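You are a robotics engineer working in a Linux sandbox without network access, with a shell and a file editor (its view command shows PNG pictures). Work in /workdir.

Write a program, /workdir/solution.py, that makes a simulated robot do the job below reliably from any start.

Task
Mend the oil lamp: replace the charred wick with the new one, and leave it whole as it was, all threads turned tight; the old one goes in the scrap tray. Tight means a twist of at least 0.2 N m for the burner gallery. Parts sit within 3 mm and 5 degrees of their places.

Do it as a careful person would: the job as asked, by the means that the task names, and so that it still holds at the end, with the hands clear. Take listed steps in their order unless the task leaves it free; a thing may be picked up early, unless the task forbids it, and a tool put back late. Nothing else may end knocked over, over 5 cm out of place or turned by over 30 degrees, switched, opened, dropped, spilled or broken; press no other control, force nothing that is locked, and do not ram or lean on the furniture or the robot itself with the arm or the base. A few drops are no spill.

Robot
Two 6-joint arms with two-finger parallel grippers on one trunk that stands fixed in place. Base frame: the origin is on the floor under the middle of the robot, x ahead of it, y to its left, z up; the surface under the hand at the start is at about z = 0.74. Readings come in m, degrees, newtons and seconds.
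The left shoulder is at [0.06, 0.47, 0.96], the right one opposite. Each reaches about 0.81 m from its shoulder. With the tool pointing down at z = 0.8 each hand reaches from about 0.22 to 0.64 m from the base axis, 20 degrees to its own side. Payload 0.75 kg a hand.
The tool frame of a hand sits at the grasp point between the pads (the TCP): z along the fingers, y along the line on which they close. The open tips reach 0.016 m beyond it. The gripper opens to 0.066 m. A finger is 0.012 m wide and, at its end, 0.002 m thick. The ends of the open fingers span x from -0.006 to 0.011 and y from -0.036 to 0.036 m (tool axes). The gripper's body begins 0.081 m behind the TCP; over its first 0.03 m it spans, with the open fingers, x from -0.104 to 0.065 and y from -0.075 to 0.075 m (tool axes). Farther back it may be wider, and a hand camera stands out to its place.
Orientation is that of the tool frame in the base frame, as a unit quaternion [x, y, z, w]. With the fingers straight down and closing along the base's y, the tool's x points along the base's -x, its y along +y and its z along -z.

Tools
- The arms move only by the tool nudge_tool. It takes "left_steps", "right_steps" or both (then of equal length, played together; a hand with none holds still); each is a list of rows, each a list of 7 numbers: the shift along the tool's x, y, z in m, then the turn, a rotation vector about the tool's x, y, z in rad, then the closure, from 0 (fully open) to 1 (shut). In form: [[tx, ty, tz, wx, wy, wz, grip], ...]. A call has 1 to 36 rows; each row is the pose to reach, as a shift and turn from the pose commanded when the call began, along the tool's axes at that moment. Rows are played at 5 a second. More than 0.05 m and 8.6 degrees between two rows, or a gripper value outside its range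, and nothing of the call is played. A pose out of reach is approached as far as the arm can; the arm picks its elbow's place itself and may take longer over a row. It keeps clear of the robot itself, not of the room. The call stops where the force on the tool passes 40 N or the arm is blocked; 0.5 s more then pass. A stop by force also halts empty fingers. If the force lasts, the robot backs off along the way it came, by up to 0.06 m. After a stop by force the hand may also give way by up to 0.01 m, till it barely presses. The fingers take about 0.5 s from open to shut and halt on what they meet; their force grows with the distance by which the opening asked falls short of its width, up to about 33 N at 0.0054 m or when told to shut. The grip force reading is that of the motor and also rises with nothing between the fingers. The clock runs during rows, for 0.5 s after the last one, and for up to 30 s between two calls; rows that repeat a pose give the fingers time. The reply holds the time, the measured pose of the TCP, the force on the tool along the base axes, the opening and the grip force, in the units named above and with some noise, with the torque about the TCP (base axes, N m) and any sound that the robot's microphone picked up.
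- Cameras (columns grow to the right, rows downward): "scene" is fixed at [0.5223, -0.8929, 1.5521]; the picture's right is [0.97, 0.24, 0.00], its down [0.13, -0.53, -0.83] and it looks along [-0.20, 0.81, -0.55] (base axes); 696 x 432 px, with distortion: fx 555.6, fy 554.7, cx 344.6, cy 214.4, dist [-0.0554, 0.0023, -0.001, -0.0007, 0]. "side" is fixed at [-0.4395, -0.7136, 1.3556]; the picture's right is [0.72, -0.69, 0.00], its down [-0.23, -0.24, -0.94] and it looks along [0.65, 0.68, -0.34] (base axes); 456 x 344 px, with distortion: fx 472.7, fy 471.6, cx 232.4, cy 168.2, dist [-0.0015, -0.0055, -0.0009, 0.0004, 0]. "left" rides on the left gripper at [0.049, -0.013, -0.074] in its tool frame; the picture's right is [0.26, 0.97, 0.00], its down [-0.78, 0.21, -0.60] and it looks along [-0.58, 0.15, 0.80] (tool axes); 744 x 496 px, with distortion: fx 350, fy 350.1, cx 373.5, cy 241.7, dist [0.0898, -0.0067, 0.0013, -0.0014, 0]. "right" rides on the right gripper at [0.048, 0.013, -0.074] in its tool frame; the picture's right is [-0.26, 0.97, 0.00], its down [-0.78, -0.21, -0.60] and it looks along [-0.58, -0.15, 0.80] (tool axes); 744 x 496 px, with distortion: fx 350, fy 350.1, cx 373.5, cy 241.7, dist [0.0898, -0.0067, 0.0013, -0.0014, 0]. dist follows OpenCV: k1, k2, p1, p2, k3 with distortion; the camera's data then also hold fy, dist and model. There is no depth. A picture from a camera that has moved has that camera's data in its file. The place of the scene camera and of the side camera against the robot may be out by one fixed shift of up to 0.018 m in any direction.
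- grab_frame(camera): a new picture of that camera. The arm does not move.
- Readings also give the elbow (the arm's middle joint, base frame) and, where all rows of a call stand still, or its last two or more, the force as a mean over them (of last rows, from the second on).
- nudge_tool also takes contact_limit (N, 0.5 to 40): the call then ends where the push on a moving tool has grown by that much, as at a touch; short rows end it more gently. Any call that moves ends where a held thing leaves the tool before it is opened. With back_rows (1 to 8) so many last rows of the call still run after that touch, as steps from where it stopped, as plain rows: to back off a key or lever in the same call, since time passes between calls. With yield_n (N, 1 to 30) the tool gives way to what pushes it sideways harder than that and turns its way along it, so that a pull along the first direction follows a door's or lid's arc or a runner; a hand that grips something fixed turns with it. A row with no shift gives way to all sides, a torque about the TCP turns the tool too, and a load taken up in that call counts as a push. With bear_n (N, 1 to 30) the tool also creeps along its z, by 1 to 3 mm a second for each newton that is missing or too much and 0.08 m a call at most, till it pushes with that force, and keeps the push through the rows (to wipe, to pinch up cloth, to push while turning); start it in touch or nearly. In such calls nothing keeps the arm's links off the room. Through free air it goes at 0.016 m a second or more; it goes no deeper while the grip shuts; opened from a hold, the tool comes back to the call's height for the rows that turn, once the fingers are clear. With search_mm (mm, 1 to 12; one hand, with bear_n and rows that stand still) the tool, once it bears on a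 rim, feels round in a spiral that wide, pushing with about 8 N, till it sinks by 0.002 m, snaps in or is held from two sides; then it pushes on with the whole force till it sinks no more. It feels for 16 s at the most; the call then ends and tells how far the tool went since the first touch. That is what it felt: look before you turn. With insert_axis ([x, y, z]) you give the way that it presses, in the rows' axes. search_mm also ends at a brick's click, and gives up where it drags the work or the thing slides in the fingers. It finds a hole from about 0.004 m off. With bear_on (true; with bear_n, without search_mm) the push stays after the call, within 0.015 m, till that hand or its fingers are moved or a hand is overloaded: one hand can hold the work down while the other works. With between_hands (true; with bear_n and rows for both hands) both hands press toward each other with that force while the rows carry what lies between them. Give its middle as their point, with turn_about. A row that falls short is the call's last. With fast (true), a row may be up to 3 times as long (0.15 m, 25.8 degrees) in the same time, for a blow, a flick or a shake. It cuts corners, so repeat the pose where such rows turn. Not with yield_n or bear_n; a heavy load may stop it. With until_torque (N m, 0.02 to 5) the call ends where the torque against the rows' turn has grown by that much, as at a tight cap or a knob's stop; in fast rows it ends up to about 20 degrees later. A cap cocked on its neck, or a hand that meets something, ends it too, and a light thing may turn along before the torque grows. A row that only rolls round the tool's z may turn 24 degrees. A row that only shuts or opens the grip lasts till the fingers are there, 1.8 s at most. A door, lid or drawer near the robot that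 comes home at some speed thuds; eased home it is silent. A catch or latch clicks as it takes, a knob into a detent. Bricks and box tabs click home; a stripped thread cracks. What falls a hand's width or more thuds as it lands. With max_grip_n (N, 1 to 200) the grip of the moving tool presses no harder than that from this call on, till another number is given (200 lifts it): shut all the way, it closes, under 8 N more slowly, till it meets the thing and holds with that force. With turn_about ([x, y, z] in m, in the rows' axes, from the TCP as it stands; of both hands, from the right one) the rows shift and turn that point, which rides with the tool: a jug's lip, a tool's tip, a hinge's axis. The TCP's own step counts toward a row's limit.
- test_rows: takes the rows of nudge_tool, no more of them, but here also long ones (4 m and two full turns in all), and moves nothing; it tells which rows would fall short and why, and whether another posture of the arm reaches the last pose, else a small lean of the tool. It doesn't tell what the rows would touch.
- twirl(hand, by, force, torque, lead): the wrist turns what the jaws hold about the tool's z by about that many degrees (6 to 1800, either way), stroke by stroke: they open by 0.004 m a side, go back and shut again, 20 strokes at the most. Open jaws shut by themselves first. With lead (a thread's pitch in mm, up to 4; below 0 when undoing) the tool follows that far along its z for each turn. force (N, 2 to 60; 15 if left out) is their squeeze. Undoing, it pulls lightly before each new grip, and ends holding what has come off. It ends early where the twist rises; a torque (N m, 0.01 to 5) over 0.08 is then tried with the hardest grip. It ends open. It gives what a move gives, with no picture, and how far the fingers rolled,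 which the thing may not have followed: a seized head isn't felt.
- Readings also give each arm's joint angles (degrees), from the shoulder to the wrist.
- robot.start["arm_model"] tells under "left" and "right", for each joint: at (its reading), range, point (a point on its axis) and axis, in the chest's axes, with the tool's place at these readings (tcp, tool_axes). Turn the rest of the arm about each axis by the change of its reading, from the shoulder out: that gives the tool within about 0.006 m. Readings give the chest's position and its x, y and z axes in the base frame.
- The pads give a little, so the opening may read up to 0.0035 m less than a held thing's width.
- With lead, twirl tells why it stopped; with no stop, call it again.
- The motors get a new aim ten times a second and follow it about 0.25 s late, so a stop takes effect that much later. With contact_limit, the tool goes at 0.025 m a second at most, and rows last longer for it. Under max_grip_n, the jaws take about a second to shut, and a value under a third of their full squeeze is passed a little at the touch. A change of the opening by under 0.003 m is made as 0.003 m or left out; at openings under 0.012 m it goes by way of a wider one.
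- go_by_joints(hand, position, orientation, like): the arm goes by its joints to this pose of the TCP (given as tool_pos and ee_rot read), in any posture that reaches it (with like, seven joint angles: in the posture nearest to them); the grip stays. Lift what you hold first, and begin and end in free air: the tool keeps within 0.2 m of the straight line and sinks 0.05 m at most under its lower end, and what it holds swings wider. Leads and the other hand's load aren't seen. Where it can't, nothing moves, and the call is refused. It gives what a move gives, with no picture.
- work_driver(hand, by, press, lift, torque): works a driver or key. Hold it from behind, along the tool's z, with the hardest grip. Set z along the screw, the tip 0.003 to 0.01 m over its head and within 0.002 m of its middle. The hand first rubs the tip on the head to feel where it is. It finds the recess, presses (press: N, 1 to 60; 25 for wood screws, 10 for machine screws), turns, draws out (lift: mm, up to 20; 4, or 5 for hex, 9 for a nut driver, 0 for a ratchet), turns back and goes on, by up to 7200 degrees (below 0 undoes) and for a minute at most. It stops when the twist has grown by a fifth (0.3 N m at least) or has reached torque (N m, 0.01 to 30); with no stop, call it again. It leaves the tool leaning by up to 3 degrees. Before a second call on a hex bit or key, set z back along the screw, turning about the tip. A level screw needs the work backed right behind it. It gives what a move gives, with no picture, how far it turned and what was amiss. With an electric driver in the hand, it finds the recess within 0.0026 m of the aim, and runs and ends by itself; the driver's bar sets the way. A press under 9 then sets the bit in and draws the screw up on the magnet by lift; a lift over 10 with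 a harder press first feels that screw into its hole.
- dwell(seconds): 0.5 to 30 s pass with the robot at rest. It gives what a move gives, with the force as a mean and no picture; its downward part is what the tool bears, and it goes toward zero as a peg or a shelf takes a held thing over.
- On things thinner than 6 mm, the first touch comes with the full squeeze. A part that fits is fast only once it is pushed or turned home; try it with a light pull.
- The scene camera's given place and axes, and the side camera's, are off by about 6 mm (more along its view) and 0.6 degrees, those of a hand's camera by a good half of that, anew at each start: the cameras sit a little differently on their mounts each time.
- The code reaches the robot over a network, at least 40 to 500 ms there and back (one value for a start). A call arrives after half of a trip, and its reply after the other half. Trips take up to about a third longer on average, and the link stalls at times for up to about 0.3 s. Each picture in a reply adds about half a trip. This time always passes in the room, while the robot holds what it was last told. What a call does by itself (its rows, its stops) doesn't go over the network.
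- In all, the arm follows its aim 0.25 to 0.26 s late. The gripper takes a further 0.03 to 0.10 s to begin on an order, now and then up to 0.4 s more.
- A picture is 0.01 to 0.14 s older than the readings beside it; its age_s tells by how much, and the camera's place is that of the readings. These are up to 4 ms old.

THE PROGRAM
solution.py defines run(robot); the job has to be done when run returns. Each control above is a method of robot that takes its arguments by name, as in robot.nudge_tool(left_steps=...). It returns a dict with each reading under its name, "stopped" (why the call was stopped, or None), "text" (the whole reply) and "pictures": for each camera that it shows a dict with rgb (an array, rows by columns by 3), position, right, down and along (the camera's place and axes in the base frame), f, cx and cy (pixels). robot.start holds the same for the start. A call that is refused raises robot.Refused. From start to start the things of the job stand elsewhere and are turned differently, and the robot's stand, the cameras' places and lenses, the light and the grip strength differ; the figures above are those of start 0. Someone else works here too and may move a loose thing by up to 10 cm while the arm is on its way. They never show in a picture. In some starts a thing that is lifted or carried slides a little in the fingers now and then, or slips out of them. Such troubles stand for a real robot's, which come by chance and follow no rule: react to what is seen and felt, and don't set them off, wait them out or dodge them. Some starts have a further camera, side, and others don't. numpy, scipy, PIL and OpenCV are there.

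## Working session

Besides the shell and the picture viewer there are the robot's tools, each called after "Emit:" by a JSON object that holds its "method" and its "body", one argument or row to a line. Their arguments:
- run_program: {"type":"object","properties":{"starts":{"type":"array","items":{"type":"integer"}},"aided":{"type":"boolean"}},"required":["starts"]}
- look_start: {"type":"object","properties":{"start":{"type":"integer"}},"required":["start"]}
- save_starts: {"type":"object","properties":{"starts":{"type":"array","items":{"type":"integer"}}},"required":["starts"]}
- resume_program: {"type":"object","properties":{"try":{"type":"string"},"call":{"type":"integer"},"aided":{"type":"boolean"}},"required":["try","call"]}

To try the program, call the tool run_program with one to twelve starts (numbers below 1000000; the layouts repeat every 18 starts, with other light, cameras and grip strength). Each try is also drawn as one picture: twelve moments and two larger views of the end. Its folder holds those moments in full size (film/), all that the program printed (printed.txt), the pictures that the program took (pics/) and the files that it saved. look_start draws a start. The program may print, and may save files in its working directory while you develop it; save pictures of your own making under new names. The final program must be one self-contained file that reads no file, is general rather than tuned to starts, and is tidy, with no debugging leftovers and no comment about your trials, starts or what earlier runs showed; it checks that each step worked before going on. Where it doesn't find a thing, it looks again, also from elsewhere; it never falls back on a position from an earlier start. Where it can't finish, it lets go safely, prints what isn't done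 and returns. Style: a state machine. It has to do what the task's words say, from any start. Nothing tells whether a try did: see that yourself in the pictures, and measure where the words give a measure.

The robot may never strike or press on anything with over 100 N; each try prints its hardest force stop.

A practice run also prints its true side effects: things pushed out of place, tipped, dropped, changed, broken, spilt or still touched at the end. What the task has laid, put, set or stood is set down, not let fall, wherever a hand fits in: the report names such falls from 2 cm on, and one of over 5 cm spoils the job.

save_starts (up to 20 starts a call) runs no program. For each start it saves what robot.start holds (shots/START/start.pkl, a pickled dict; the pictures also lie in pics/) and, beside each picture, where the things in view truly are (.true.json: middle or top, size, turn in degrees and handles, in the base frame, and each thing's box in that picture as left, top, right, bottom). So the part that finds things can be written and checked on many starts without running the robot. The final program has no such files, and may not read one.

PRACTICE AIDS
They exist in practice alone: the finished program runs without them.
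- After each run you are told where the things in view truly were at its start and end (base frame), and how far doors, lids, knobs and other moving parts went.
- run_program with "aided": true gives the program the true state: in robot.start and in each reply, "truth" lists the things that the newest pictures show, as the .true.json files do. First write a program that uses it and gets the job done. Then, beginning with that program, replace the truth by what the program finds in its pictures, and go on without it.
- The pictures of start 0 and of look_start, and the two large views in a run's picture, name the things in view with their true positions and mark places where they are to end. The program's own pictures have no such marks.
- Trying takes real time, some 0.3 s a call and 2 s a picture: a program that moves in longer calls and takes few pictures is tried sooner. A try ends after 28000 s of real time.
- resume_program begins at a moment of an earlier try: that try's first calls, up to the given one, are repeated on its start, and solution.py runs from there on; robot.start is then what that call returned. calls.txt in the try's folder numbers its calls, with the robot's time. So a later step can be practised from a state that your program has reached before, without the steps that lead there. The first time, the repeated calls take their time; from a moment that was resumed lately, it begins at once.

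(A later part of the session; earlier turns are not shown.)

```bash
cd /workdir && cat src/c_arm.py dev/hook.py dev/e5.py
```

```text
# ---------------------------------------------------------------- arms

class Chain:
    """An arm's kinematics as its motors see it; angles in radians."""

    def __init__(self, start, name):
        model, chest = start["arm_model"][name], np.array(start["chest position"])
        self.used = [i for i, axis in enumerate(model["axis"]) if np.linalg.norm(axis) > 0.5]
        self.rest = np.radians(model["at"])[self.used]
        self.limits = np.radians(model["range"])[self.used]
        self.axes = unit(np.array(model["axis"])[self.used])
        self.points = np.array(model["point"])[self.used] + chest
        self.tool = Pose(model["tcp"] + chest, Rotation.from_matrix(np.array(model["tool_axes"]).T).as_matrix())
        self.shoulder = self.points[1]

    def forward(self, q):
        """The tool's pose and the Jacobian at the TCP."""
        link, axes, points = Pose(), [], []
        for axis, point, angle in zip(self.axes, self.points, q - self.rest):
            axes.append(link.R @ axis)
            points.append(link.apply(point))
            turn = rot(axis * angle)
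            link = link @ Pose(point - turn @ point, turn)
        tool = link @ self.tool
        return tool, np.c_[np.cross(axes, tool.p - np.array(points)), axes].T

    def inverse(self, pose, q):
        """The joint angles next to q that give the pose, or None."""
        scale = np.repeat([1.0, 0.2], 3)
        for _ in range(40):
            tool, jacobian = self.forward(q)
            error, jacobian = pose.minus(tool) * scale, jacobian * scale[:, None]
            if np.linalg.norm(error) < 2e-6:
                return q
            step = jacobian.T @ np.linalg.solve(jacobian @ jacobian.T + 2e-6 * np.eye(6), error)
            q = np.clip(q + step * min(1, 0.25 / abs(step).max()), *self.limits.T)
        return None


class Hand:
    """One arm with its gripper and camera. All poses are true ones, in the site's frame.

    The arm's error (joint zeros, the place of its base, the camera's mount) is learnt from every
    picture, and its joint friction from every free move."""
    STIFFNESS = np.array([45.0, 265.0, 227.0, 78.0, 37.0, 16.0])     # N m per rad
    FRICTION = np.array([0.15, 0.9, 0.4, 0.12, 0.2, 0.12]) * DEG     # lag of a joint behind its command
    SHOWN_FRICTION = np.array([0.2, 0.8, 0.8, 0.1, 0.1, 0.04])       # N m
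    OPENING = 66 * MM

    def __init__(self, robot, name):
        self.robot, self.name = robot, name
        self.chain = Chain(robot.start, name)
        self.q = self.chain.rest.copy()
        self.command = self.chain.tool
        self.q_command = self.q.copy()
        self.reply = robot.start
        self.closure = 0.0
        self.stated_mount = self.chain.tool.inv() @ stated_pose(robot.start["pictures"][name])
        self.mount = self.stated_mount
        self.error = np.zeros(18)
        self.error_cov = np.diag(np.r_[np.array([0.7, 0.7, 0.7, 2.5, 3, 3.5]) * DEG, [15 * MM] * 3,
                                       np.array([0.6, 0.6, 2]) * DEG, [0.3 * MM] * 3, [0.2 * DEG] * 3,
                                       10 * MM, 10 * MM] ** 2)
        self.lag_middle, self.lag_half = np.zeros(6), self.FRICTION.copy()
        self.first_reach = np.linalg.norm((self.command.p - self.chain.shoulder)[:2])
        self.local = np.zeros(6)

    # ----- where the hand truly is

    def base(self, error):
        return Pose(error[6:9]).shifted(self.chain.shoulder) @ Pose(R=rot(error[9:12])) @ Pose(-self.chain.shoulder)

    def tool_at(self, q, error):
        return self.base(error) @ self.chain.forward(q + error[:6])[0]

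    def camera_at(self, q, error):
        return self.tool_at(q, error) @ self.mount.plus(error[12:18])

    @property
    def pose(self):
        return self.tool_at(self.q, self.error).plus(self.local)

    @property
    def gap(self):
        return self.reply[self.name + "_finger_gap"]

    @property
    def wrench(self):
        return np.r_[self.reply[self.name + "_ft_force"], self.reply[self.name + "_ft_torque"]]

    def joints_for(self, pose, near=None):
        near = self.q if near is None else near
        q = self.chain.inverse(self.base(self.error).inv() @ pose.plus(-self.local), near + self.error[:6])
        return None if q is None else q - self.error[:6]

    def reaches(self, pose):
        """Whether the pose can be held with the elbow still bent and no joint at its end."""
        q = self.joints_for(pose)
        return (q is not None and q[2] > 28 * DEG and abs(q[3]) < 80 * DEG
                and np.all((q > self.chain.limits[:, 0] + 4 * DEG) & (q < self.chain.limits[:, 1] - 4 * DEG)))

    def read(self, reply):
        """Take the joint angles from a reply, sharpened by its finer reading of the TCP's place."""
        self.reply = reply
        q = np.radians(reply[self.name + "_joint angles"])[self.chain.used]
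        tool, jacobian = self.chain.forward(q)
        J = jacobian[:3]
        self.q = q + J.T @ np.linalg.solve(J @ J.T + 0.01 * np.eye(3), reply[self.name + "_tool_pos"] - tool.p)

    def snapshot(self):
        data = self.robot.grab_frame(camera=self.name)["pictures"][self.name]
        q = self.chain.inverse(stated_pose(data) @ self.stated_mount.inv(), self.q)
        self.q = self.q if q is None else q
        picture = Picture(data)
        self.place(picture)
        return picture

    def place(self, picture):
        mount = self.mount.plus(self.error[12:18])
        picture.tool = self.pose
        picture.pose = picture.tool @ mount
        picture.mask_fingers(mount, self.gap)

    def calibrate(self, picture, site, hidden, rough=False):
        """Correct the hand's pose and its error model by the site's edges in the picture."""
        local, self.local = self.local, np.zeros(6)
        self.place(picture)
        camera = picture.pose
        H = np.zeros((8, 20))
        H[:6, :18] = np.stack([self.camera_at(self.q, self.error + d).minus(camera) for d in np.eye(18) * 1e-6], 1) / 1e-6
        H[6:, 18:] = np.eye(2)
        prior = H @ self.error_cov @ H.T + np.diag(np.r_[[0.35 * MM] * 3, [0.06 * DEG] * 3, 1e-6, 1e-6] ** 2)
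        state, cov, (on_lamp, on_mat, total) = fit_camera(picture, site, prior, hidden, rough)
        surprise = state @ np.linalg.solve(prior, state)
        self.fit_log = (on_lamp, on_mat, total, round(surprise, 1), state[:3] * 1e3, state[3:6] / DEG)
        if on_lamp + on_mat < max(30, 0.3 * total) or surprise > 120:
            self.local = local
            self.place(picture)
            return False
        gain = self.error_cov @ H.T @ np.linalg.inv(prior)
        change = gain @ state
        self.error_cov -= gain @ (prior - cov) @ gain.T
        self.error_cov[:12, :12] += np.diag(np.r_[[0.01 * DEG] * 6, [0.05 * MM] * 3, [0.005 * DEG] * 3] ** 2)
        self.error = self.error + change[:18]
        site.mat = site.mat.shifted(np.r_[change[18:], 0])
        tool = camera.plus(state[:6]) @ self.mount.plus(self.error[12:18]).inv()
        self.local = tool.minus(self.tool_at(self.q, self.error))
        self.place(picture)
        return True

    # ----- motion

    def play(self, commands, **options):
        """Send commanded joint angles, one set a row."""
        while commands:
            batch, commands = commands[:36], commands[36:]
            poses = [self.chain.forward(q)[0] for q in batch]
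            steps = [self.command.inv() @ pose for pose in poses]
            rows = [[*map(float, step.p), *map(float, rotvec(step.R)), float(self.closure)] for step in steps]
            self.read(self.robot.nudge_tool(**{self.name + "_steps": rows}, **options))
            self.command, self.q_command = poses[-1], batch[-1]
            if self.reply["stopped"]:
                self.resync()
                return

    def resync(self):
        """After a stop the robot holds a command of its own; the motors' torque tells what it is."""
        torque = -self.chain.forward(self.q)[1].T @ self.wrench
        middle, half = self.friction(self.q)
        self.q_command = self.q + middle + half * np.clip(torque / self.SHOWN_FRICTION, -1, 1) + torque / self.STIFFNESS
        self.command = self.chain.forward(self.q_command)[0]

    def friction(self, q):
        """The middle and the half width of the band by which each joint lags behind its command."""
        reach = np.linalg.norm((self.chain.forward(q)[0].p - self.chain.shoulder)[:2]) - self.first_reach
        shoulder = np.eye(6)[1] * DEG
        return self.lag_middle - 4.75 * reach * shoulder, self.lag_half + 1.75 * reach * shoulder

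    def follow(self, poses, push=None, hold=3, learn=True, **options):
        """Go through the poses, a row each, leading every joint by its friction; push is a wrench to exert."""
        q, commands, run = self.q, [], np.zeros(6)
        middle, half = self.friction(q)
        side = np.clip((self.q_command - q - middle) / half, -1, 1)
        for pose in poses:
            target = self.joints_for(pose, q)
            if target is None or abs(target - q).max() > 40 * DEG:
                raise Trouble("a pose is out of the %s arm's reach" % self.name)
            step, q = target - q, target
            run = np.where(run * step < 0, step, run + step)
            side = np.clip(side + step / (0.04 * DEG), -1, 1)
            middle, half = self.friction(q)
            lead = middle + half * side
            if push is not None:
                torque = self.chain.forward(q)[1].T @ push
                lead = middle + half * np.clip(side + 4 * torque / self.SHOWN_FRICTION, -1, 1) + torque / self.STIFFNESS
            commands += self.between(commands[-1] if commands else self.q_command, q + lead)
        before = self.q
        self.play(commands + commands[-1:] * hold, **options)
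        if learn and push is None and not self.reply["stopped"]:
            miss = np.clip(q - self.q, -0.8 * DEG, 0.8 * DEG) * (abs(run) > 0.1 * DEG)
            self.lag_middle += 0.45 * miss
            self.lag_half = np.clip(self.lag_half + 0.2 * miss * np.sign(run), 0.6 * self.FRICTION, 1.6 * self.FRICTION)

    def between(self, start, end):
        """The commands that lead from start to end without too long a row."""
        step = self.chain.forward(end)[0].minus(self.chain.forward(start)[0])
        count = int(max(np.linalg.norm(step[:3]) / 0.044, np.linalg.norm(step[3:]) / (8.2 * DEG))) + 1
        return list(np.linspace(start, end, count + 1)[1:])

    def move(self, *goals, speed=0.12, **options):
        """Go straight from goal to goal, starting and ending each leg gently."""
        poses, start = [], self.pose
        for goal in goals:
            step = goal.minus(start)
            rows = max(np.linalg.norm(step[:3]) / (0.2 * speed), np.linalg.norm(step[3:]) / (7 * DEG))
            shares = np.linspace(0, 1, int(1.15 * rows) + 2)[1:]
            poses += [start.plus(step * (s - 0.08 * np.sin(2 * np.pi * s))) for s in shares]
            start = goal
        self.follow(poses, **options)

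    def settle(self, goal, point=None, within=0.6 * MM, tries=5):
        """Correct small misses until a point that rides with the tool is where it should be."""
        point = np.zeros(3) if point is None else point
        for _ in range(tries):
            miss = goal.apply(point) - self.pose.apply(point)
            if np.linalg.norm(miss * [1, 1, 0.3]) < within and np.linalg.norm(goal.minus(self.pose)[3:]) < 0.6 * DEG:
                return
            self.follow([goal])

    def set_grip(self, closure, rows=3, **options):
        self.closure = closure
        self.play([self.q_command] * rows, **options)

    def open_to(self, gap):
        self.set_grip(float(np.clip(1 - gap / self.OPENING, 0, 1)))


# ---- dev only
import pickle as _pk, time as _tm
np.set_printoptions(precision=2, suppress=True, linewidth=170)
SNAPS=[]
def keep(tag,pic,**kw):
    SNAPS.append(dict(tag=tag,rgb=pic.raw,focal=pic.focal,centre=pic.centre,dist=pic.dist,pose=(pic.pose.p,pic.pose.R),tool=(pic.tool.p,pic.tool.R),gap=pic.gap,**kw))
_pi=Picture.__init__
def _init(self,data): _pi(self,data); self.raw=data['rgb']
Picture.__init__=_init
class Spy:
    def __init__(s,r): s.r=r; s.start=r.start; s.Refused=r.Refused; s.n=0; s.log=[]; s.truth={}; s.note(r.start)
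    def note(s,rep):
        for t in rep.get('truth',[]): s.truth[t['name']]=t
    def __getattr__(s,k):
        def f(**kw):
            rep=getattr(s.r,k)(**kw); s.n+=1; s.note(rep); s.log.append((k,kw,{a:b for a,b in rep.items() if a!='pictures'}))
            extra=[l for l in rep['text'].split('\n') if not l.startswith(('time','left','right','chest','taken'))]
            if extra or rep['stopped']: print('   [call %d %s]'%(s.n,k),rep['stopped'],extra)
            return rep
        return f
def run(robot):
    robot=Spy(robot)
    try: go(robot)
    finally: _pk.dump((SNAPS,robot.log),open('log.pkl','wb'))
def go(robot):
    L=np.array(robot.truth['oil lamp']['centre']); site=Site(L[:2],0.0); L=site.lamp.p
    h=Hand(robot,'left'); none=lambda p,e:np.zeros(len(p),bool)
    def look(tag,rough=False):
        pic=h.snapshot(); ok=h.calibrate(pic,site,none,rough); keep(tag,pic,lamp=L,truth=dict(robot.truth),n=robot.n)
        if not ok: print(robot.n,tag,'fit failed',h.fit_log)
        return pic
    def err(tag,g):
        e=g.minus(h.pose); print(robot.n,tag,'err',e[:3]*1e3,e[3:]/DEG,'W',h.wrench,'gap %.1f'%(h.gap*1e3))
    def tr(*ns): print('      ',[(n[-7:],robot.truth[n]['centre'],robot.truth[n]['yaw'],robot.truth[n]['tilt']) for n in ns])
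    h.move(Pose([0.30,0.30,1.07],tool_down(-60*DEG)))
    pic=h.snapshot(); h.mount,q=fit_mount(pic,h.stated_mount,h.gap)
    look('s0',True)
    az=np.arctan2(*(L-h.chain.shoulder)[1::-1]); f=rot(UP*az)[:,0]
    for d,z,da,lean in ((0.15,0.22,-25,0),(0.16,0.12,15,10),(0.12,0.24,25,0),(0.10,0.30,0,0)):
        g=Pose(L-d*rot(UP*(az+da*DEG*.5))[:,0]+UP*z,tool_down(az+da*DEG,lean*DEG)); h.move(g); look('s',True)
    R=tool_down(az)
    def at(p,z): return Pose(p+UP*z,R)
    def views(tag,p,z):
        h.move(Pose(h.pose.p*[1,1,0]+UP*max(h.pose.p[2],MAT_Z+0.19),h.pose.R))
        g=Pose(p-0.075*f+UP*(z+0.035),tool_down(az,20*DEG)); h.move(Pose(g.p*[1,1,0]+UP*(MAT_Z+0.19),R),g); look(tag+' side')
        g=Pose(p+0.01*f+UP*(z+0.03),R); h.move(Pose(h.pose.p+UP*0.01,R),g); look(tag+' top')
    def take(tag,name,z,top):
        g=at(L,top+0.022); h.move(at(L,max(0.19,top+0.035)),g); look(tag+' above'); h.settle(g)
        g=at(L,z); h.move(g,speed=0.04); err(tag+' down',g); look(tag+' at')
        h.set_grip(1.0,5); err(tag+' grip',g); look(tag+' grip')
    def lift(tag,name,z,z2):
        for zz in (z+0.005,z+0.015,z2):
            g=at(L,zz); h.move(g,speed=0.04,learn=False); err(tag+' lift',g); look(tag+' lift'); tr(name,'oil lamp')
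    def park(tag,name,P,z,z2,head=0):
        def at(p,z): return Pose(p+UP*z,tool_down(head*DEG))
        h.move(at(P,z2),at(P,z+0.012)); h.settle(at(P,z+0.012),within=1.5*MM)
        g=at(P,z-0.001); h.move(g,speed=0.02,learn=False); err(tag+' set',g); look(tag+' set')
        h.open_to(min(0.066,h.gap+0.014)); h.move(at(P,z+0.05),speed=0.05); h.open_to(0.066); look(tag+' left'); tr(name); h.move(at(P,max(0.19,z+0.05)))
    take('chimney','lamp chimney',0.222,0.244); g=at(L,0.28); h.move(g,speed=0.05); park('chimney','lamp chimney',L+[0.05,0.28,0],0.118,0.28)
    views('lamp1',L,0.146)
    R0=R; R=tool_down(az-140*DEG)
    take('gallery','burner gallery',0.106,0.146); g=at(L,0.106); total=0
    for stroke in range(4):
        h.follow([h.pose],push=np.array([0,0,-7.0,0,0,0])); err('press',g)
        for a in ((3,3,4,20,90,160) if stroke==0 else (140,140)):
            n=int(a/8)+1; h.play([h.q_command+np.eye(6)[5]*a*DEG*(k+1)/n for k in range(n)]); total+=a
            print(robot.n,'turned',total,'z %.1f'%((h.pose.p[2]-MAT_Z)*1e3),'xy',(h.pose.p-L)[:2]*1e3,'W',h.wrench,'gap %.1f'%(h.gap*1e3))
            if a>=20: look('turn'); tr('burner gallery','oil lamp')
        here=h.pose; h.follow([here]); h.move(here.raised(0.004),speed=0.02,learn=False); print('   rise',(h.pose.p-here.p)*1e3,h.wrench); look('tug'); tr('burner gallery','oil lamp')
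        if robot.truth['burner gallery']['centre'][2]-robot.truth['oil lamp']['centre'][2]>0.0465: break
        h.move(here,speed=0.02,learn=False); h.open_to(0.066); g=at(L,here.p[2]-MAT_Z); h.move(g.turned_about(L,UP*140*DEG),g); h.settle(g); h.set_grip(1.0,5)
    R=h.pose.R; lift('gallery','burner gallery',h.pose.p[2]-MAT_Z,0.18); R=R0
    park('gallery','burner gallery',L+[-0.06,0.135,0],0.019,0.18)
    views('lamp2',L,0.146)
    take('spreader','flame spreader',0.151,0.146); lift('spreader','flame spreader',0.151,0.19); park('spreader','flame spreader',L+[0.055,0.135,0],0.037,0.19)
    views('lamp3',L,0.132)
    take('tube','wick tube',0.121,0.132); lift('tube','wick tube',0.121,0.18); park('tube','wick tube',L+[0.005,0.135,0],0.026,0.18)
    views('lamp4',L,0.132)
    take('wick','charred wick',0.125,0.132); lift('wick','charred wick',0.125,0.18); park('wick','charred wick',L+[-0.07,0.21,0],0.033,0.18,-20)
    views('lamp5',L,0.128)
```

View /workdir/start0/pics/000_scene.png

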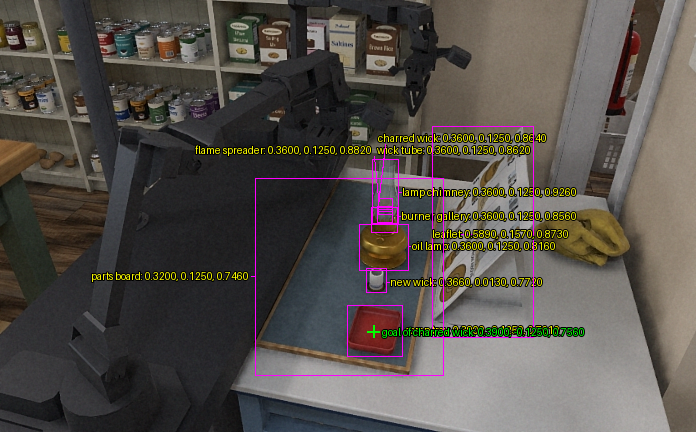

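```bash
cd /workdir && cat dev/crops.py dev/fitparts.py dev/rect.py dev/mont.py ls_true.py; ls runs/011_start0 runs/011_start0/film shots/0 shots/0/pics; cat shots/0/pics/*right.true.json | head -c 3000; nproc; free -g
```

```text
"""crops.py run half scale cols tag:what ...  (what = part name suffix or lampZ in mm)"""
import pickle,numpy as np,sys,cv2
src=open('/workdir/src/a_geom.py').read()+open('/workdir/src/b_vision.py').read(); exec(src)
def topic(s):
    p=Picture(dict(rgb=s['rgb'],f=s['focal'][0],fy=s['focal'][1],cx=s['centre'][0],cy=s['centre'][1],dist=s['dist'])); p.pose=Pose(*s['pose']); p.tool=Pose(*s['tool']); p.gap=s['gap']; return p
if __name__=='__main__':
    S,log=pickle.load(open('runs/%s/log.pkl'%sys.argv[1],'rb')); half,scale,cols=int(sys.argv[2]),float(sys.argv[3]),int(sys.argv[4]); T=[]
    for a in sys.argv[5:]:
        tag,what=a.split(':'); k=0
        if '#' in tag: tag,k=tag.split('#'); k=int(k)
        s=[s for s in S if s['tag']==tag][k]; p=topic(s)
        if what=='tcp': P=p.tool.apply(np.array([0,0,0.015]))
        elif what.isdigit(): P=s['lamp']+UP*int(what)*MM
        else: P=np.array([v for k,v in s['truth'].items() if what in k][0]['centre'])
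        u,v=p.project(P); c=cv2.getRectSubPix(cv2.copyMakeBorder(s['rgb'],400,400,400,400,0),(2*half,2*half),(float(round(u))+399.5,float(round(v))+399.5))[::-1,::-1]
        c=cv2.resize(c,None,fx=scale,fy=scale,interpolation=cv2.INTER_CUBIC); cv2.putText(c,a,(3,14),0,0.5,(255,255,0)); T.append(c)
    while len(T)%cols: T.append(T[0]*0)
    cv2.imwrite('pics/m.jpg',np.vstack([np.hstack(T[i:i+cols]) for i in range(0,len(T),cols)])[...,::-1],[1,92])
import sys; sys.path.insert(0,'/workdir/dev')
from crops import *
np.set_printoptions(precision=2,suppress=True,linewidth=200,floatmode='fixed',sign=' ')
S,log=pickle.load(open('runs/011_start0/log.pkl','rb'))
none=lambda p,e:np.zeros(len(p),bool)
def snap(tag):
    k=0
    if '#' in tag: tag,k=tag.split('#')
    return [s for s in S if s['tag']==tag][int(k)]
def pic(tag):
    s=snap(tag); p=topic(s); p.mask_fingers(p.tool.inv()@p.pose,p.gap); return p
def tile(p,shape,pose,tag,size=320):
    e=visible_edges(p,shape,pose,none,1.2*MM); uv=p.project(e.at); c=(uv.min(0)+uv.max(0))/2; half=int(np.ptp(uv,axis=0).max()/2+12); k=size/2/half
    M=np.array([[-k,0,size/2+k*c[0]],[0,-k,size/2+k*c[1]]]); im=cv2.warpAffine((255*(p.rgb/255)**0.75).astype(np.uint8),M,(size,size),flags=cv2.INTER_CUBIC)
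    for u,v in uv@M[:,:2].T+M[:,2]: cv2.circle(im,(int(u*16),int(v*16)),12,(255,0,255),-1,cv2.LINE_AA,4)
    cv2.putText(im,tag,(3,14),0,0.5,(255,255,0)); return im
def sheet(T,cols=5):
    while len(T)%cols: T.append(T[0]*0)
    cv2.imwrite('pics/m.jpg',np.vstack([np.hstack(T[i:i+cols]) for i in range(0,len(T),cols)])[...,::-1],[1,92])
if __name__=='__main__':
    T=[]
    for n,shape,tn,zg in (('wick',WICK,'charred',33),('tube',TUBE,'tube',26),('spreader',SPREADER,'spreader',37),('gallery',GALLERY,'gallery',16),('chimney',CHIMNEY,'chimney',118)):
        for tag in (n+' lift#1',n+' lift#2',n+' set',n+' left',{'wick':'lamp1 side','tube':'lamp2 side','spreader':'tube left','gallery':'lamp1 side','chimney':'s#0'}[n]):
            if n=='chimney' and 'lift' in tag: tag={'1':'chimney above','2':'s#2'}[tag[-1]]
            p=pic(tag); s=snap(tag)
            held='lift' in tag or 'set' in tag
            if held: g=Pose(p.tool.p-UP*zg*MM); sl=[1.5*MM]*3; ti=2*DEG
            else:
                t=[v for k,v in s['truth'].items() if (tn if tag!='lamp1 side' or n!='wick' else 'new wick') in k][0]; g=Pose([*t['centre'][:2],t['foot_top_z'][0]]); sl=[2*MM,2*MM,0.5*MM]; ti=0.2*DEG
            pose,q=fit_part(p,shape,g,sl,ti,none); rel=p.tool.inv()@pose
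            print('%-9s %-16s'%(n,tag),'q %.2f'%q,'d',(pose.p-g.p)*1e3,'axis',pose.R[:2,2]/DEG,'in tool' if held else '',(rel.p*1e3,rel.R[:2,2]/DEG) if held else '')
            if '#1' not in tag: T.append(tile(p,shape,pose,tag))
    sheet(T,7) if 0 else sheet([T[i+4*j+(j==4)] for i in range(4) for j in range(5)])
import sys; sys.path.insert(0,'/workdir/dev')
from crops import *
S,log=pickle.load(open('runs/011_start0/log.pkl','rb'))
def snap(tag,k=0): return [s for s in S if s['tag']==tag][k]
def prof(tag,c,z,rmax,ang=(0,360),ring=None):
    p=topic(snap(tag)); r=np.arange(3,rmax,0.1); a=np.radians(np.arange(*ang,3.0))
    def G(c):
        P=np.stack([c[0]+r[None]*MM*np.cos(a)[:,None],c[1]+r[None]*MM*np.sin(a)[:,None],np.full((len(a),len(r)),MAT_Z+z*MM)],-1)
        I=np.sqrt(sample(p.rgb,p.project(P))); return np.median(np.linalg.norm(I[:,2:]-I[:,:-2],axis=2),0)
    c=np.array(c[:2])
    for st in (1,0.3,0.1):
        c=max((c+np.array([i,j])*st*MM for i in range(-5,6) for j in range(-5,6)),key=lambda c:(G(c)**2).sum())
    g=G(c); pk=[i for i in range(1,len(g)-1) if g[i]>g[i-1] and g[i]>=g[i+1] and g[i]>0.15*g.max()]
    print(tag,z,'centre',np.round(c*1e3,1),[(round(r[i+1],1),round(float(g[i]),2)) for i in pk],'cam height %.0f'%((p.pose.p[2]-MAT_Z)*1e3-z))
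L=[0.3625,0.1277]
T=lambda tag,n:[v for k,v in snap(tag)['truth'].items() if n in k][0]['centre']
prof('lamp5 top',L,128,14); prof('lamp5 top',L,92,30); prof('lamp4 top',L,132,18); prof('lamp4 top',L,128,12); prof('lamp3 top',L,126,22,(60,200));prof('lamp2 top',L,146.5,20)
prof('tube left',T('tube left','tube'),31,22); prof('tube left',T('tube left','tube'),2,26,(90,270));prof('wick left',T('wick left','charred'),40,18);prof('wick left',T('wick left','charred'),3,24,(70,250))
prof('spreader left',T('spreader left','spreader'),32.5,20); prof('gallery left',T('gallery left','gallery'),17,32); prof('chimney left',T('chimney left','chimney'),140,26)
prof('gallery set',T('gallery left','gallery'),17,32);prof('tube set',T('tube left','tube'),31,22);prof('wick set',T('wick left','charred'),40,18);prof('chimney set',T('chimney left','chimney'),140,26)
import cv2,sys,glob,numpy as np,os
# usage: mont.py run cam cols scale rot [indices...]
run,cam,cols,sc,rot=sys.argv[1],sys.argv[2],int(sys.argv[3]),float(sys.argv[4]),int(sys.argv[5])
fs=sorted(glob.glob(f'runs/{run}*/pics/*_{cam}.png'),key=lambda f:int(os.path.basename(f).split('_')[0]))
if len(sys.argv)>6: fs=[fs[int(i)] for i in sys.argv[6:]]
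ims=[]
for f in fs:
    im=cv2.imread(f)
    if rot: im=im[::-1,::-1].copy()
    im=cv2.resize(im,None,fx=sc,fy=sc,interpolation=cv2.INTER_AREA if sc<1 else cv2.INTER_CUBIC); cv2.putText(im,os.path.basename(f)[:-4],(5,20),0,0.6,(0,255,255),2); ims.append(im)
while len(ims)%cols: ims.append(ims[0]*0)
cv2.imwrite('pics/m.jpg',np.vstack([np.hstack(ims[i:i+cols]) for i in range(0,len(ims),cols)]),[1,92])
print(len(fs))
import json,glob,pickle,sys,os
for s in sorted(map(int,os.listdir('shots'))):
    T={}
    for f in glob.glob(f'shots/{s}/pics/*.true.json'):
        for t in json.load(open(f))['things']: T[t['name']]=t
    st=pickle.load(open(f'shots/{s}/start.pkl','rb'))
    print('---',s,list(st['pictures']),'L',st['left_tool_pos'],'R',st['right_tool_pos'], 'chest',st['chest position'], 'sh',st['arm_model']['left']['point'][1], 'scene', st['pictures']['scene']['position'])
    for n in sorted(T):
        t=T[n]; print('   ',n,t.get('centre',t.get('top')),t['size'],t['yaw'],t.get('foot_top_z'))
runs/011_start0:
calls.txt
film
film.png
log.pkl
pics
printed.txt
solution.py

runs/011_start0/film:
00_0s.png
01_19s.png
02_40s.png
03_66s.png
04_82s.png
05_103s.png
06_131s.png
07_162s.png
08_193s.png
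09_233s.png
10_274s.png
11_319s.png

shots/0:
pics
start.pkl

shots/0/pics:
000_left.json
000_left.png
000_left.true.json
000_right.json
000_right.png
000_right.true.json
000_scene.json
000_scene.png
000_scene.true.json
000_side.json
000_side.png
000_side.true.json
{"time_s": 0.0, "things": [{"name": "new wick", "centre": [0.366, 0.013, 0.772], "size": [0.04, 0.04, 0.04], "yaw": 107.0, "tilt": 0, "foot_top_z": [0.752, 0.792], "box": [421, 92, 463, 141]}, {"name": "wick tube", "centre": [0.36, 0.125, 0.862], "size": [0.042, 0.042, 0.031], "yaw": -90.0, "tilt": 0, "foot_top_z": [0.847, 0.878], "box": [586, 80, 661, 143]}, {"name": "flame spreader", "centre": [0.36, 0.125, 0.882], "size": [0.032, 0.032, 0.032], "yaw": -90.0, "tilt": 0, "foot_top_z": [0.866, 0.898], "box": [617, 101, 682, 153]}, {"name": "lamp chimney", "centre": [0.36, 0.125, 0.926], "size": [0.058, 0.058, 0.14], "yaw": -90.0, "tilt": 0, "foot_top_z": [0.856, 0.996], "box": [577, 65, 775, 206]}, {"name": "burner gallery", "centre": [0.36, 0.125, 0.856], "size": [0.058, 0.058, 0.033], "yaw": -90.0, "tilt": 0, "foot_top_z": [0.839, 0.872], "box": [562, 57, 676, 153]}, {"name": "charred wick", "centre": [0.36, 0.125, 0.864], "size": [0.04, 0.04, 0.04], "yaw": -90.0, "tilt": 0, "foot_top_z": [0.844, 0.884], "box": [607, 94, 660, 141]}, {"name": "lamp scrap", "top": [0.39, -0.125, 0.756], "size": [0.104, 0.084], "yaw": -90.0}, {"name": "oil lamp", "centre": [0.36, 0.125, 0.816], "size": [0.113, 0.113, 0.128], "yaw": -90.0, "tilt": 0, "foot_top_z": [0.752, 0.88], "box": [496, -2, 661, 151]}, {"name": "scrap tray", "centre": [0.39, -0.125, 0.761], "size": [0.11, 0.09, 0.018], "yaw": -90.0, "tilt": 0, "foot_top_z": [0.752, 0.77], "box": [262, 117, 378, 213]}, {"name": "leaflet", "centre": [0.589, 0.157, 0.873], "size":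 [0.42, 0.193, 0.265], "yaw": -89.0, "tilt": 0, "foot_top_z": [0.74, 1.005], "box": [402, 133, 783, 516]}, {"name": "parts board", "centre": [0.32, 0.125, 0.746], "size": [0.66, 0.3, 0.012], "yaw": -90.0, "tilt": 0, "foot_top_z": [0.74, 0.752], "box": [152, -33, 782, 231]}]}2
               total        used        free      shared  buff/cache   available
Mem:               3           0           3           0           0           3
Swap:              0           0           0
```

```bash
cd /workdir && cat runs/011_start0/printed.txt | cut -c1-220 | head -120
```

```text
15 chimney down err [-0.8  -0.03 -0.63] [0.13 0.27 0.04] W [ 0.8  -0.5   1.9   0.09  0.05  0.  ] gap 66.0
17 chimney grip err [-0.9  -0.35  0.72] [ 0.01  0.12 -0.11] W [ 0.3  -0.5   7.5   0.18 -0.12  0.02] gap 37.8
23 chimney set err [-0.53  0.58  0.24] [ 0.25 -0.32 -0.01] W [ 1.4  -1.1   9.8   0.05  0.16  0.02] gap 37.8
       [('chimney', [0.411, 0.403, 0.822], -41.0, 0)]
38 gallery down err [-0.85 -0.14  0.27] [-0.26 -0.1   0.12] W [ 1.3  -0.7   2.2   0.07  0.06  0.01] gap 65.8
40 gallery grip err [-0.28  0.52  1.45] [ 0.04 -0.2   0.17] W [ 1.2  -2.9   3.8  -0.05  0.02 -0.01] gap 54.9
42 press err [-0.46  0.58  1.41] [-0.03 -0.06  0.21] W [ 0.5  -4.1  15.1  -0.08  0.07 -0.01] gap 54.9
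43 turned 3 z 104.6 xy [ 0.41 -0.56] W [ 1.8  -2.5  13.5  -0.13  0.16 -0.37] gap 54.9
44 turned 6 z 104.5 xy [ 0.41 -0.56] W [ 1.4  -1.6  16.8   0.01  0.04 -0.41] gap 54.9
45 turned 10 z 104.6 xy [ 0.44 -0.59] W [ 1.3  -3.4  15.8   0.08  0.09 -0.4 ] gap 54.9
46 turned 30 z 104.6 xy [ 0.55 -0.37] W [ 0.2  -1.4  17.4   0.14 -0.09 -0.09] gap 54.9
       [('gallery', [0.36, 0.125, 0.856], -61.0, 0), ('il lamp', [0.36, 0.125, 0.816], -90.0, 0)]
48 turned 120 z 104.4 xy [-0.3  -0.11] W [-1.5   0.4  16.1  -0.06 -0.09 -0.1 ] gap 54.9
       [('gallery', [0.36, 0.125, 0.856], 29.0, 0), ('il lamp', [0.36, 0.125, 0.816], -90.0, 0)]
50 turned 280 z 105.2 xy [-0.46 -0.83] W [ 1.5  -3.7  15.8   0.1   0.01 -0.05] gap 54.9
       [('gallery', [0.36, 0.125, 0.857], -171.0, 0), ('il lamp', [0.36, 0.125, 0.816], -90.0, 0)]
   rise [-0.39  1.73  0.49] [ -1.     0.5  -12.    -0.03  -0.03   0.01]
       [('gallery', [0.361, 0.128, 0.858], -171.0, 0), ('il lamp', [0.361, 0.128, 0.816], -91.0, 0)]
65 press err [-1.58 -0.29 -0.5 ] [0.14 0.44 0.21] W [ 2.8  -2.6  13.8   0.02 -0.01  0.03] gap 55.5
66 turned 420 z 105.8 xy [2.01 0.  ] W [ 3.2  -2.2  14.8   0.08  0.08 -0.03] gap 55.5
       [('gallery', [0.362, 0.126, 0.858], -32.0, 0), ('il lamp', [0.362, 0.126, 0.816], -91.0, 0)]
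68 turned 560 z 105.8 xy [ 1.72 -1.07] W [ 3.7  -3.1  15.1   0.12  0.23 -0.07] gap 55.0
       [('gallery', [0.362, 0.126, 0.859], 105.0, 0), ('il lamp', [0.362, 0.126, 0.816], -90.0, 0)]
   rise [-1.04  1.02  0.25] [  0.6   -1.7  -11.7    0.04   0.09  -0.02]
       [('gallery', [0.362, 0.128, 0.859], 105.0, 0), ('il lamp', [0.362, 0.128, 0.816], -92.0, 0)]
79 press err [-0.5  -1.82  0.68] [-0.09  0.08 -0.07] W [ 1.9  -1.9  16.5   0.11  0.04  0.  ] gap 55.6
80 turned 700 z 105.1 xy [3.57 0.39] W [ 6.9  -7.1   8.4   0.18 -0.16 -0.06] gap 55.6
81 turn fit failed (0, 51, 233, np.float64(0.6), array([0.09, 0.12, 0.07]), array([ 0.04, -0.01, -0.03]))
       [('gallery', [0.363, 0.128, 0.86], -116.0, 0), ('il lamp', [0.363, 0.128, 0.816], -91.0, 0)]
82 turned 840 z 104.9 xy [2.61 3.4 ] W [ 1.1   0.   16.2  -0.06 -0.07 -0.11] gap 55.6
       [('gallery', [0.363, 0.127, 0.86], 24.0, 0), ('il lamp', [0.363, 0.128, 0.816], -91.0, 0)]
   rise [ 0.84 -0.84  4.49] [ 1.7  -2.7  -2.4   0.05  0.09 -0.01]
       [('gallery', [0.365, 0.127, 0.864], 24.0, 0), ('il lamp', [0.363, 0.128, 0.816], -91.0, 0)]
87 gallery lift err [-0.85 -0.1   1.22] [ 0.    0.02 -0.04] W [ 1.   -0.8  -3.4  -0.08 -0.02 -0.04] gap 55.6
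       [('gallery', [0.361, 0.124, 0.868], 24.0, 0), ('il lamp', [0.363, 0.128, 0.816], -91.0, 0)]
89 gallery lift err [ 0.14 -0.94  1.92] [-0.23 -0.18 -0.15] W [-0.7   0.9  -3.6  -0.13 -0.03  0.01] gap 55.6
       [('gallery', [0.36, 0.125, 0.877], 24.0, 0), ('il lamp', [0.363, 0.128, 0.816], -91.0, 0)]
91 gallery lift err [0.93 0.18 2.37] [-0.25 -0.1   0.24] W [-0.5   0.3  -4.   -0.07 -0.06 -0.04] gap 55.6
       [('gallery', [0.36, 0.124, 0.933], 23.0, 0), ('il lamp', [0.363, 0.128, 0.816], -91.0, 0)]
95 gallery set err [-0.05  0.66  0.11] [ 0.1  -0.21  0.15] W [ 0.7  -0.7   0.6   0.08  0.1   0.02] gap 55.6
       [('gallery', [0.298, 0.261, 0.768], -67.0, 0)]
110 spreader down err [-0.78 -0.12 -1.89] [ 0.18 -0.06  0.09] W [ 0.8  -1.4   2.4   0.11  0.02 -0.04] gap 65.7
112 spreader grip err [-0.54 -0.35 -1.47] [ 0.24 -0.15 -0.02] W [ 0.8  -0.9  11.2   0.16 -0.01 -0.01] gap 30.3
114 spreader lift err [-0.65 -0.14  0.24] [ 0.02 -0.23 -0.04] W [ 0.5   0.2  -3.9  -0.09 -0.05  0.  ] gap 30.3
       [('preader', [0.362, 0.127, 0.886], -91.0, 0), ('il lamp', [0.363, 0.128, 0.816], -91.0, 0)]
116 spreader lift err [-0.44  0.01  0.62] [ 0.05 -0.21 -0.02] W [-0.4   1.2  -2.9  -0.08 -0.06  0.03] gap 30.3
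       [('preader', [0.362, 0.127, 0.895], -91.0, 1), ('il lamp', [0.363, 0.128, 0.816], -91.0, 0)]
118 spreader lift err [-0.02  0.2   0.31] [ 0.02 -0.22 -0.15] W [ 0.2  -0.2  -2.9  -0.07 -0.05 -0.04] gap 30.3
       [('preader', [0.362, 0.127, 0.919], -91.0, 1), ('il lamp', [0.363, 0.128, 0.816], -91.0, 0)]
121 spreader set err [-1.34  0.45 -2.24] [ 0.36  0.13 -0.1 ] W [ 1.    1.   12.1   0.12  0.19  0.02] gap 30.3
122 spreader set fit failed (0, 9, 16, np.float64(1.5), array([-0.4 , -0.  , -0.32]), array([-0.  ,  0.05, -0.01]))
       [('preader', [0.418, 0.263, 0.768], -42.0, 0)]
135 tube down err [-0.71  0.64 -0.86] [-0.04 -0.01  0.04] W [ 1.   -1.1   2.4   0.08  0.04  0.01] gap 66.0
137 tube grip err [-0.78  0.48 -0.32] [ 0.03 -0.05  0.25] W [-0.9   1.    3.6  -0.11 -0.12  0.02] gap 33.4
139 tube lift err [ 0.35 -0.68  1.37] [-0.25 -0.21  0.01] W [-0.8   0.2  -2.7  -0.13 -0.07  0.01] gap 33.4
       [('ck tube', [0.362, 0.129, 0.866], -88.0, 0), ('il lamp', [0.363, 0.128, 0.816], -91.0, 0)]
141 tube lift err [ 0.11 -0.82  1.57] [-0.12 -0.08  0.17] W [-0.5  -0.1  -2.2  -0.03 -0.1   0.  ] gap 33.4
       [('ck tube', [0.362, 0.129, 0.876], -88.0, 0), ('il lamp', [0.363, 0.128, 0.816], -91.0, 0)]
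143 tube lift err [-0.42  0.14  0.64] [-0.17 -0.07  0.02] W [ 0.    0.4  -2.8  -0.06 -0.13 -0.01] gap 33.4
       [('ck tube', [0.362, 0.128, 0.92], -88.0, 0), ('il lamp', [0.363, 0.128, 0.816], -91.0, 0)]
147 tube set err [-0.17  1.28 -0.91] [ 0.31  0.14 -0.01] W [ 0.4  -1.5   9.    0.21  0.17  0.  ] gap 33.4
       [('ck tube', [0.366, 0.262, 0.767], -39.0, 0)]
161 wick down err [ 0.2   0.47 -0.18] [0.17 0.03 0.22] W [ 0.3  -0.9   3.4   0.07  0.05 -0.05] gap 66.0
163 wick grip err [0.68 0.4  1.23] [ 0.08 -0.13  0.01] W [-2.    0.9   4.3  -0.09 -0.14 -0.03] gap 27.4
165 wick lift err [-0.04  0.59 -0.56] [-0.2  -0.22  0.06] W [ 0.   -0.1  -2.9  -0.08 -0.05  0.01] gap 27.4
       [('ed wick', [0.363, 0.127, 0.871], -90.0, 0), ('il lamp', [0.363, 0.128, 0.816], -91.0, 0)]
167 wick lift err [-0.17  0.19  0.48] [-0.17 -0.15  0.04] W [-0.9  -0.3  -3.1  -0.09 -0.09  0.01] gap 27.4
       [('ed wick', [0.362, 0.128, 0.88], -90.0, 0), ('il lamp', [0.363, 0.128, 0.816], -91.0, 0)]
169 wick lift err [-0.1   0.26 -0.65] [-0.06 -0.08  0.11] W [-0.1  -0.4  -3.4  -0.06 -0.08 -0.01] gap 27.4
       [('ed wick', [0.363, 0.127, 0.921], -90.0, 0), ('il lamp', [0.363, 0.128, 0.816], -91.0, 0)]
172 wick set err [ 1.08 -0.41  0.05] [-0.14 -0.07  0.02] W [ 0.2  -0.4   2.3   0.05  0.04 -0.03] gap 27.4
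       [('ed wick', [0.29, 0.338, 0.772], -61.0, 0)]
```

```bash
cd /workdir && cat > dev/show.py <<'EOF'
"""show.py run cols scale tag[#k] ... : whole pictures, turned upright"""
import sys; sys.path.insert(0,'/workdir/dev')
import pickle,numpy as np,cv2
S=pickle.load(open('runs/%s/log.pkl'%sys.argv[1],'rb'))[0]; cols=int(sys.argv[2]); sc=float(sys.argv[3]); T=[]
if len(sys.argv)==4: print([ (i,s['tag']) for i,s in enumerate(S)])
for a in sys.argv[4:]:
    if a.isdigit(): s=S[int(a)]
    else:
        tag,k=(a.split('#')+[0])[:2]; s=[s for s in S if s['tag']==tag][int(k)]
    im=cv2.resize(s['rgb'][::-1,::-1],None,fx=sc,fy=sc,interpolation=cv2.INTER_AREA if sc<1 else cv2.INTER_CUBIC); cv2.putText(im,a+' '+s['tag'],(3,14),0,0.5,(255,255,0)); T.append(im)
if T:
    while len(T)%cols: T.append(T[0]*0)
    cv2.imwrite('pics/m.jpg',np.vstack([np.hstack(T[i:i+cols]) for i in range(0,len(T),cols)])[...,::-1],[1,90])
EOF
python3 dev/show.py 011_start0 3 0.7; python3 dev/show.py 011_start0 3 0.7 s0 s#0 s#1 s#2 s#3 "chimney above" "lamp1 side" "lamp1 top" "gallery at" "lamp5 side" "lamp5 top" "wick lift#2"
```

```text
[(0, 's0'), (1, 's'), (2, 's'), (3, 's'), (4, 's'), (5, 'chimney above'), (6, 'chimney at'), (7, 'chimney grip'), (8, 'chimney set'), (9, 'chimney left'), (10, 'lamp1 side'), (11, 'lamp1 top'), (12, 'gallery above'), (13, 'gallery at'), (14, 'gallery grip'), (15, 'turn'), (16, 'turn'), (17, 'turn'), (18, 'tug'), (19, 'turn'), (20, 'turn'), (21, 'tug'), (22, 'turn'), (23, 'turn'), (24, 'tug'), (25, 'gallery lift'), (26, 'gallery lift'), (27, 'gallery lift'), (28, 'gallery set'), (29, 'gallery left'), (30, 'lamp2 side'), (31, 'lamp2 top'), (32, 'spreader above'), (33, 'spreader at'), (34, 'spreader grip'), (35, 'spreader lift'), (36, 'spreader lift'), (37, 'spreader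 lift'), (38, 'spreader set'), (39, 'spreader left'), (40, 'lamp3 side'), (41, 'lamp3 top'), (42, 'tube above'), (43, 'tube at'), (44, 'tube grip'), (45, 'tube lift'), (46, 'tube lift'), (47, 'tube lift'), (48, 'tube set'), (49, 'tube left'), (50, 'lamp4 side'), (51, 'lamp4 top'), (52, 'wick above'), (53, 'wick at'), (54, 'wick grip'), (55, 'wick lift'), (56, 'wick lift'), (57, 'wick lift'), (58, 'wick set'), (59, 'wick left'), (60, 'lamp5 side'), (61, 'lamp5 top')]
```

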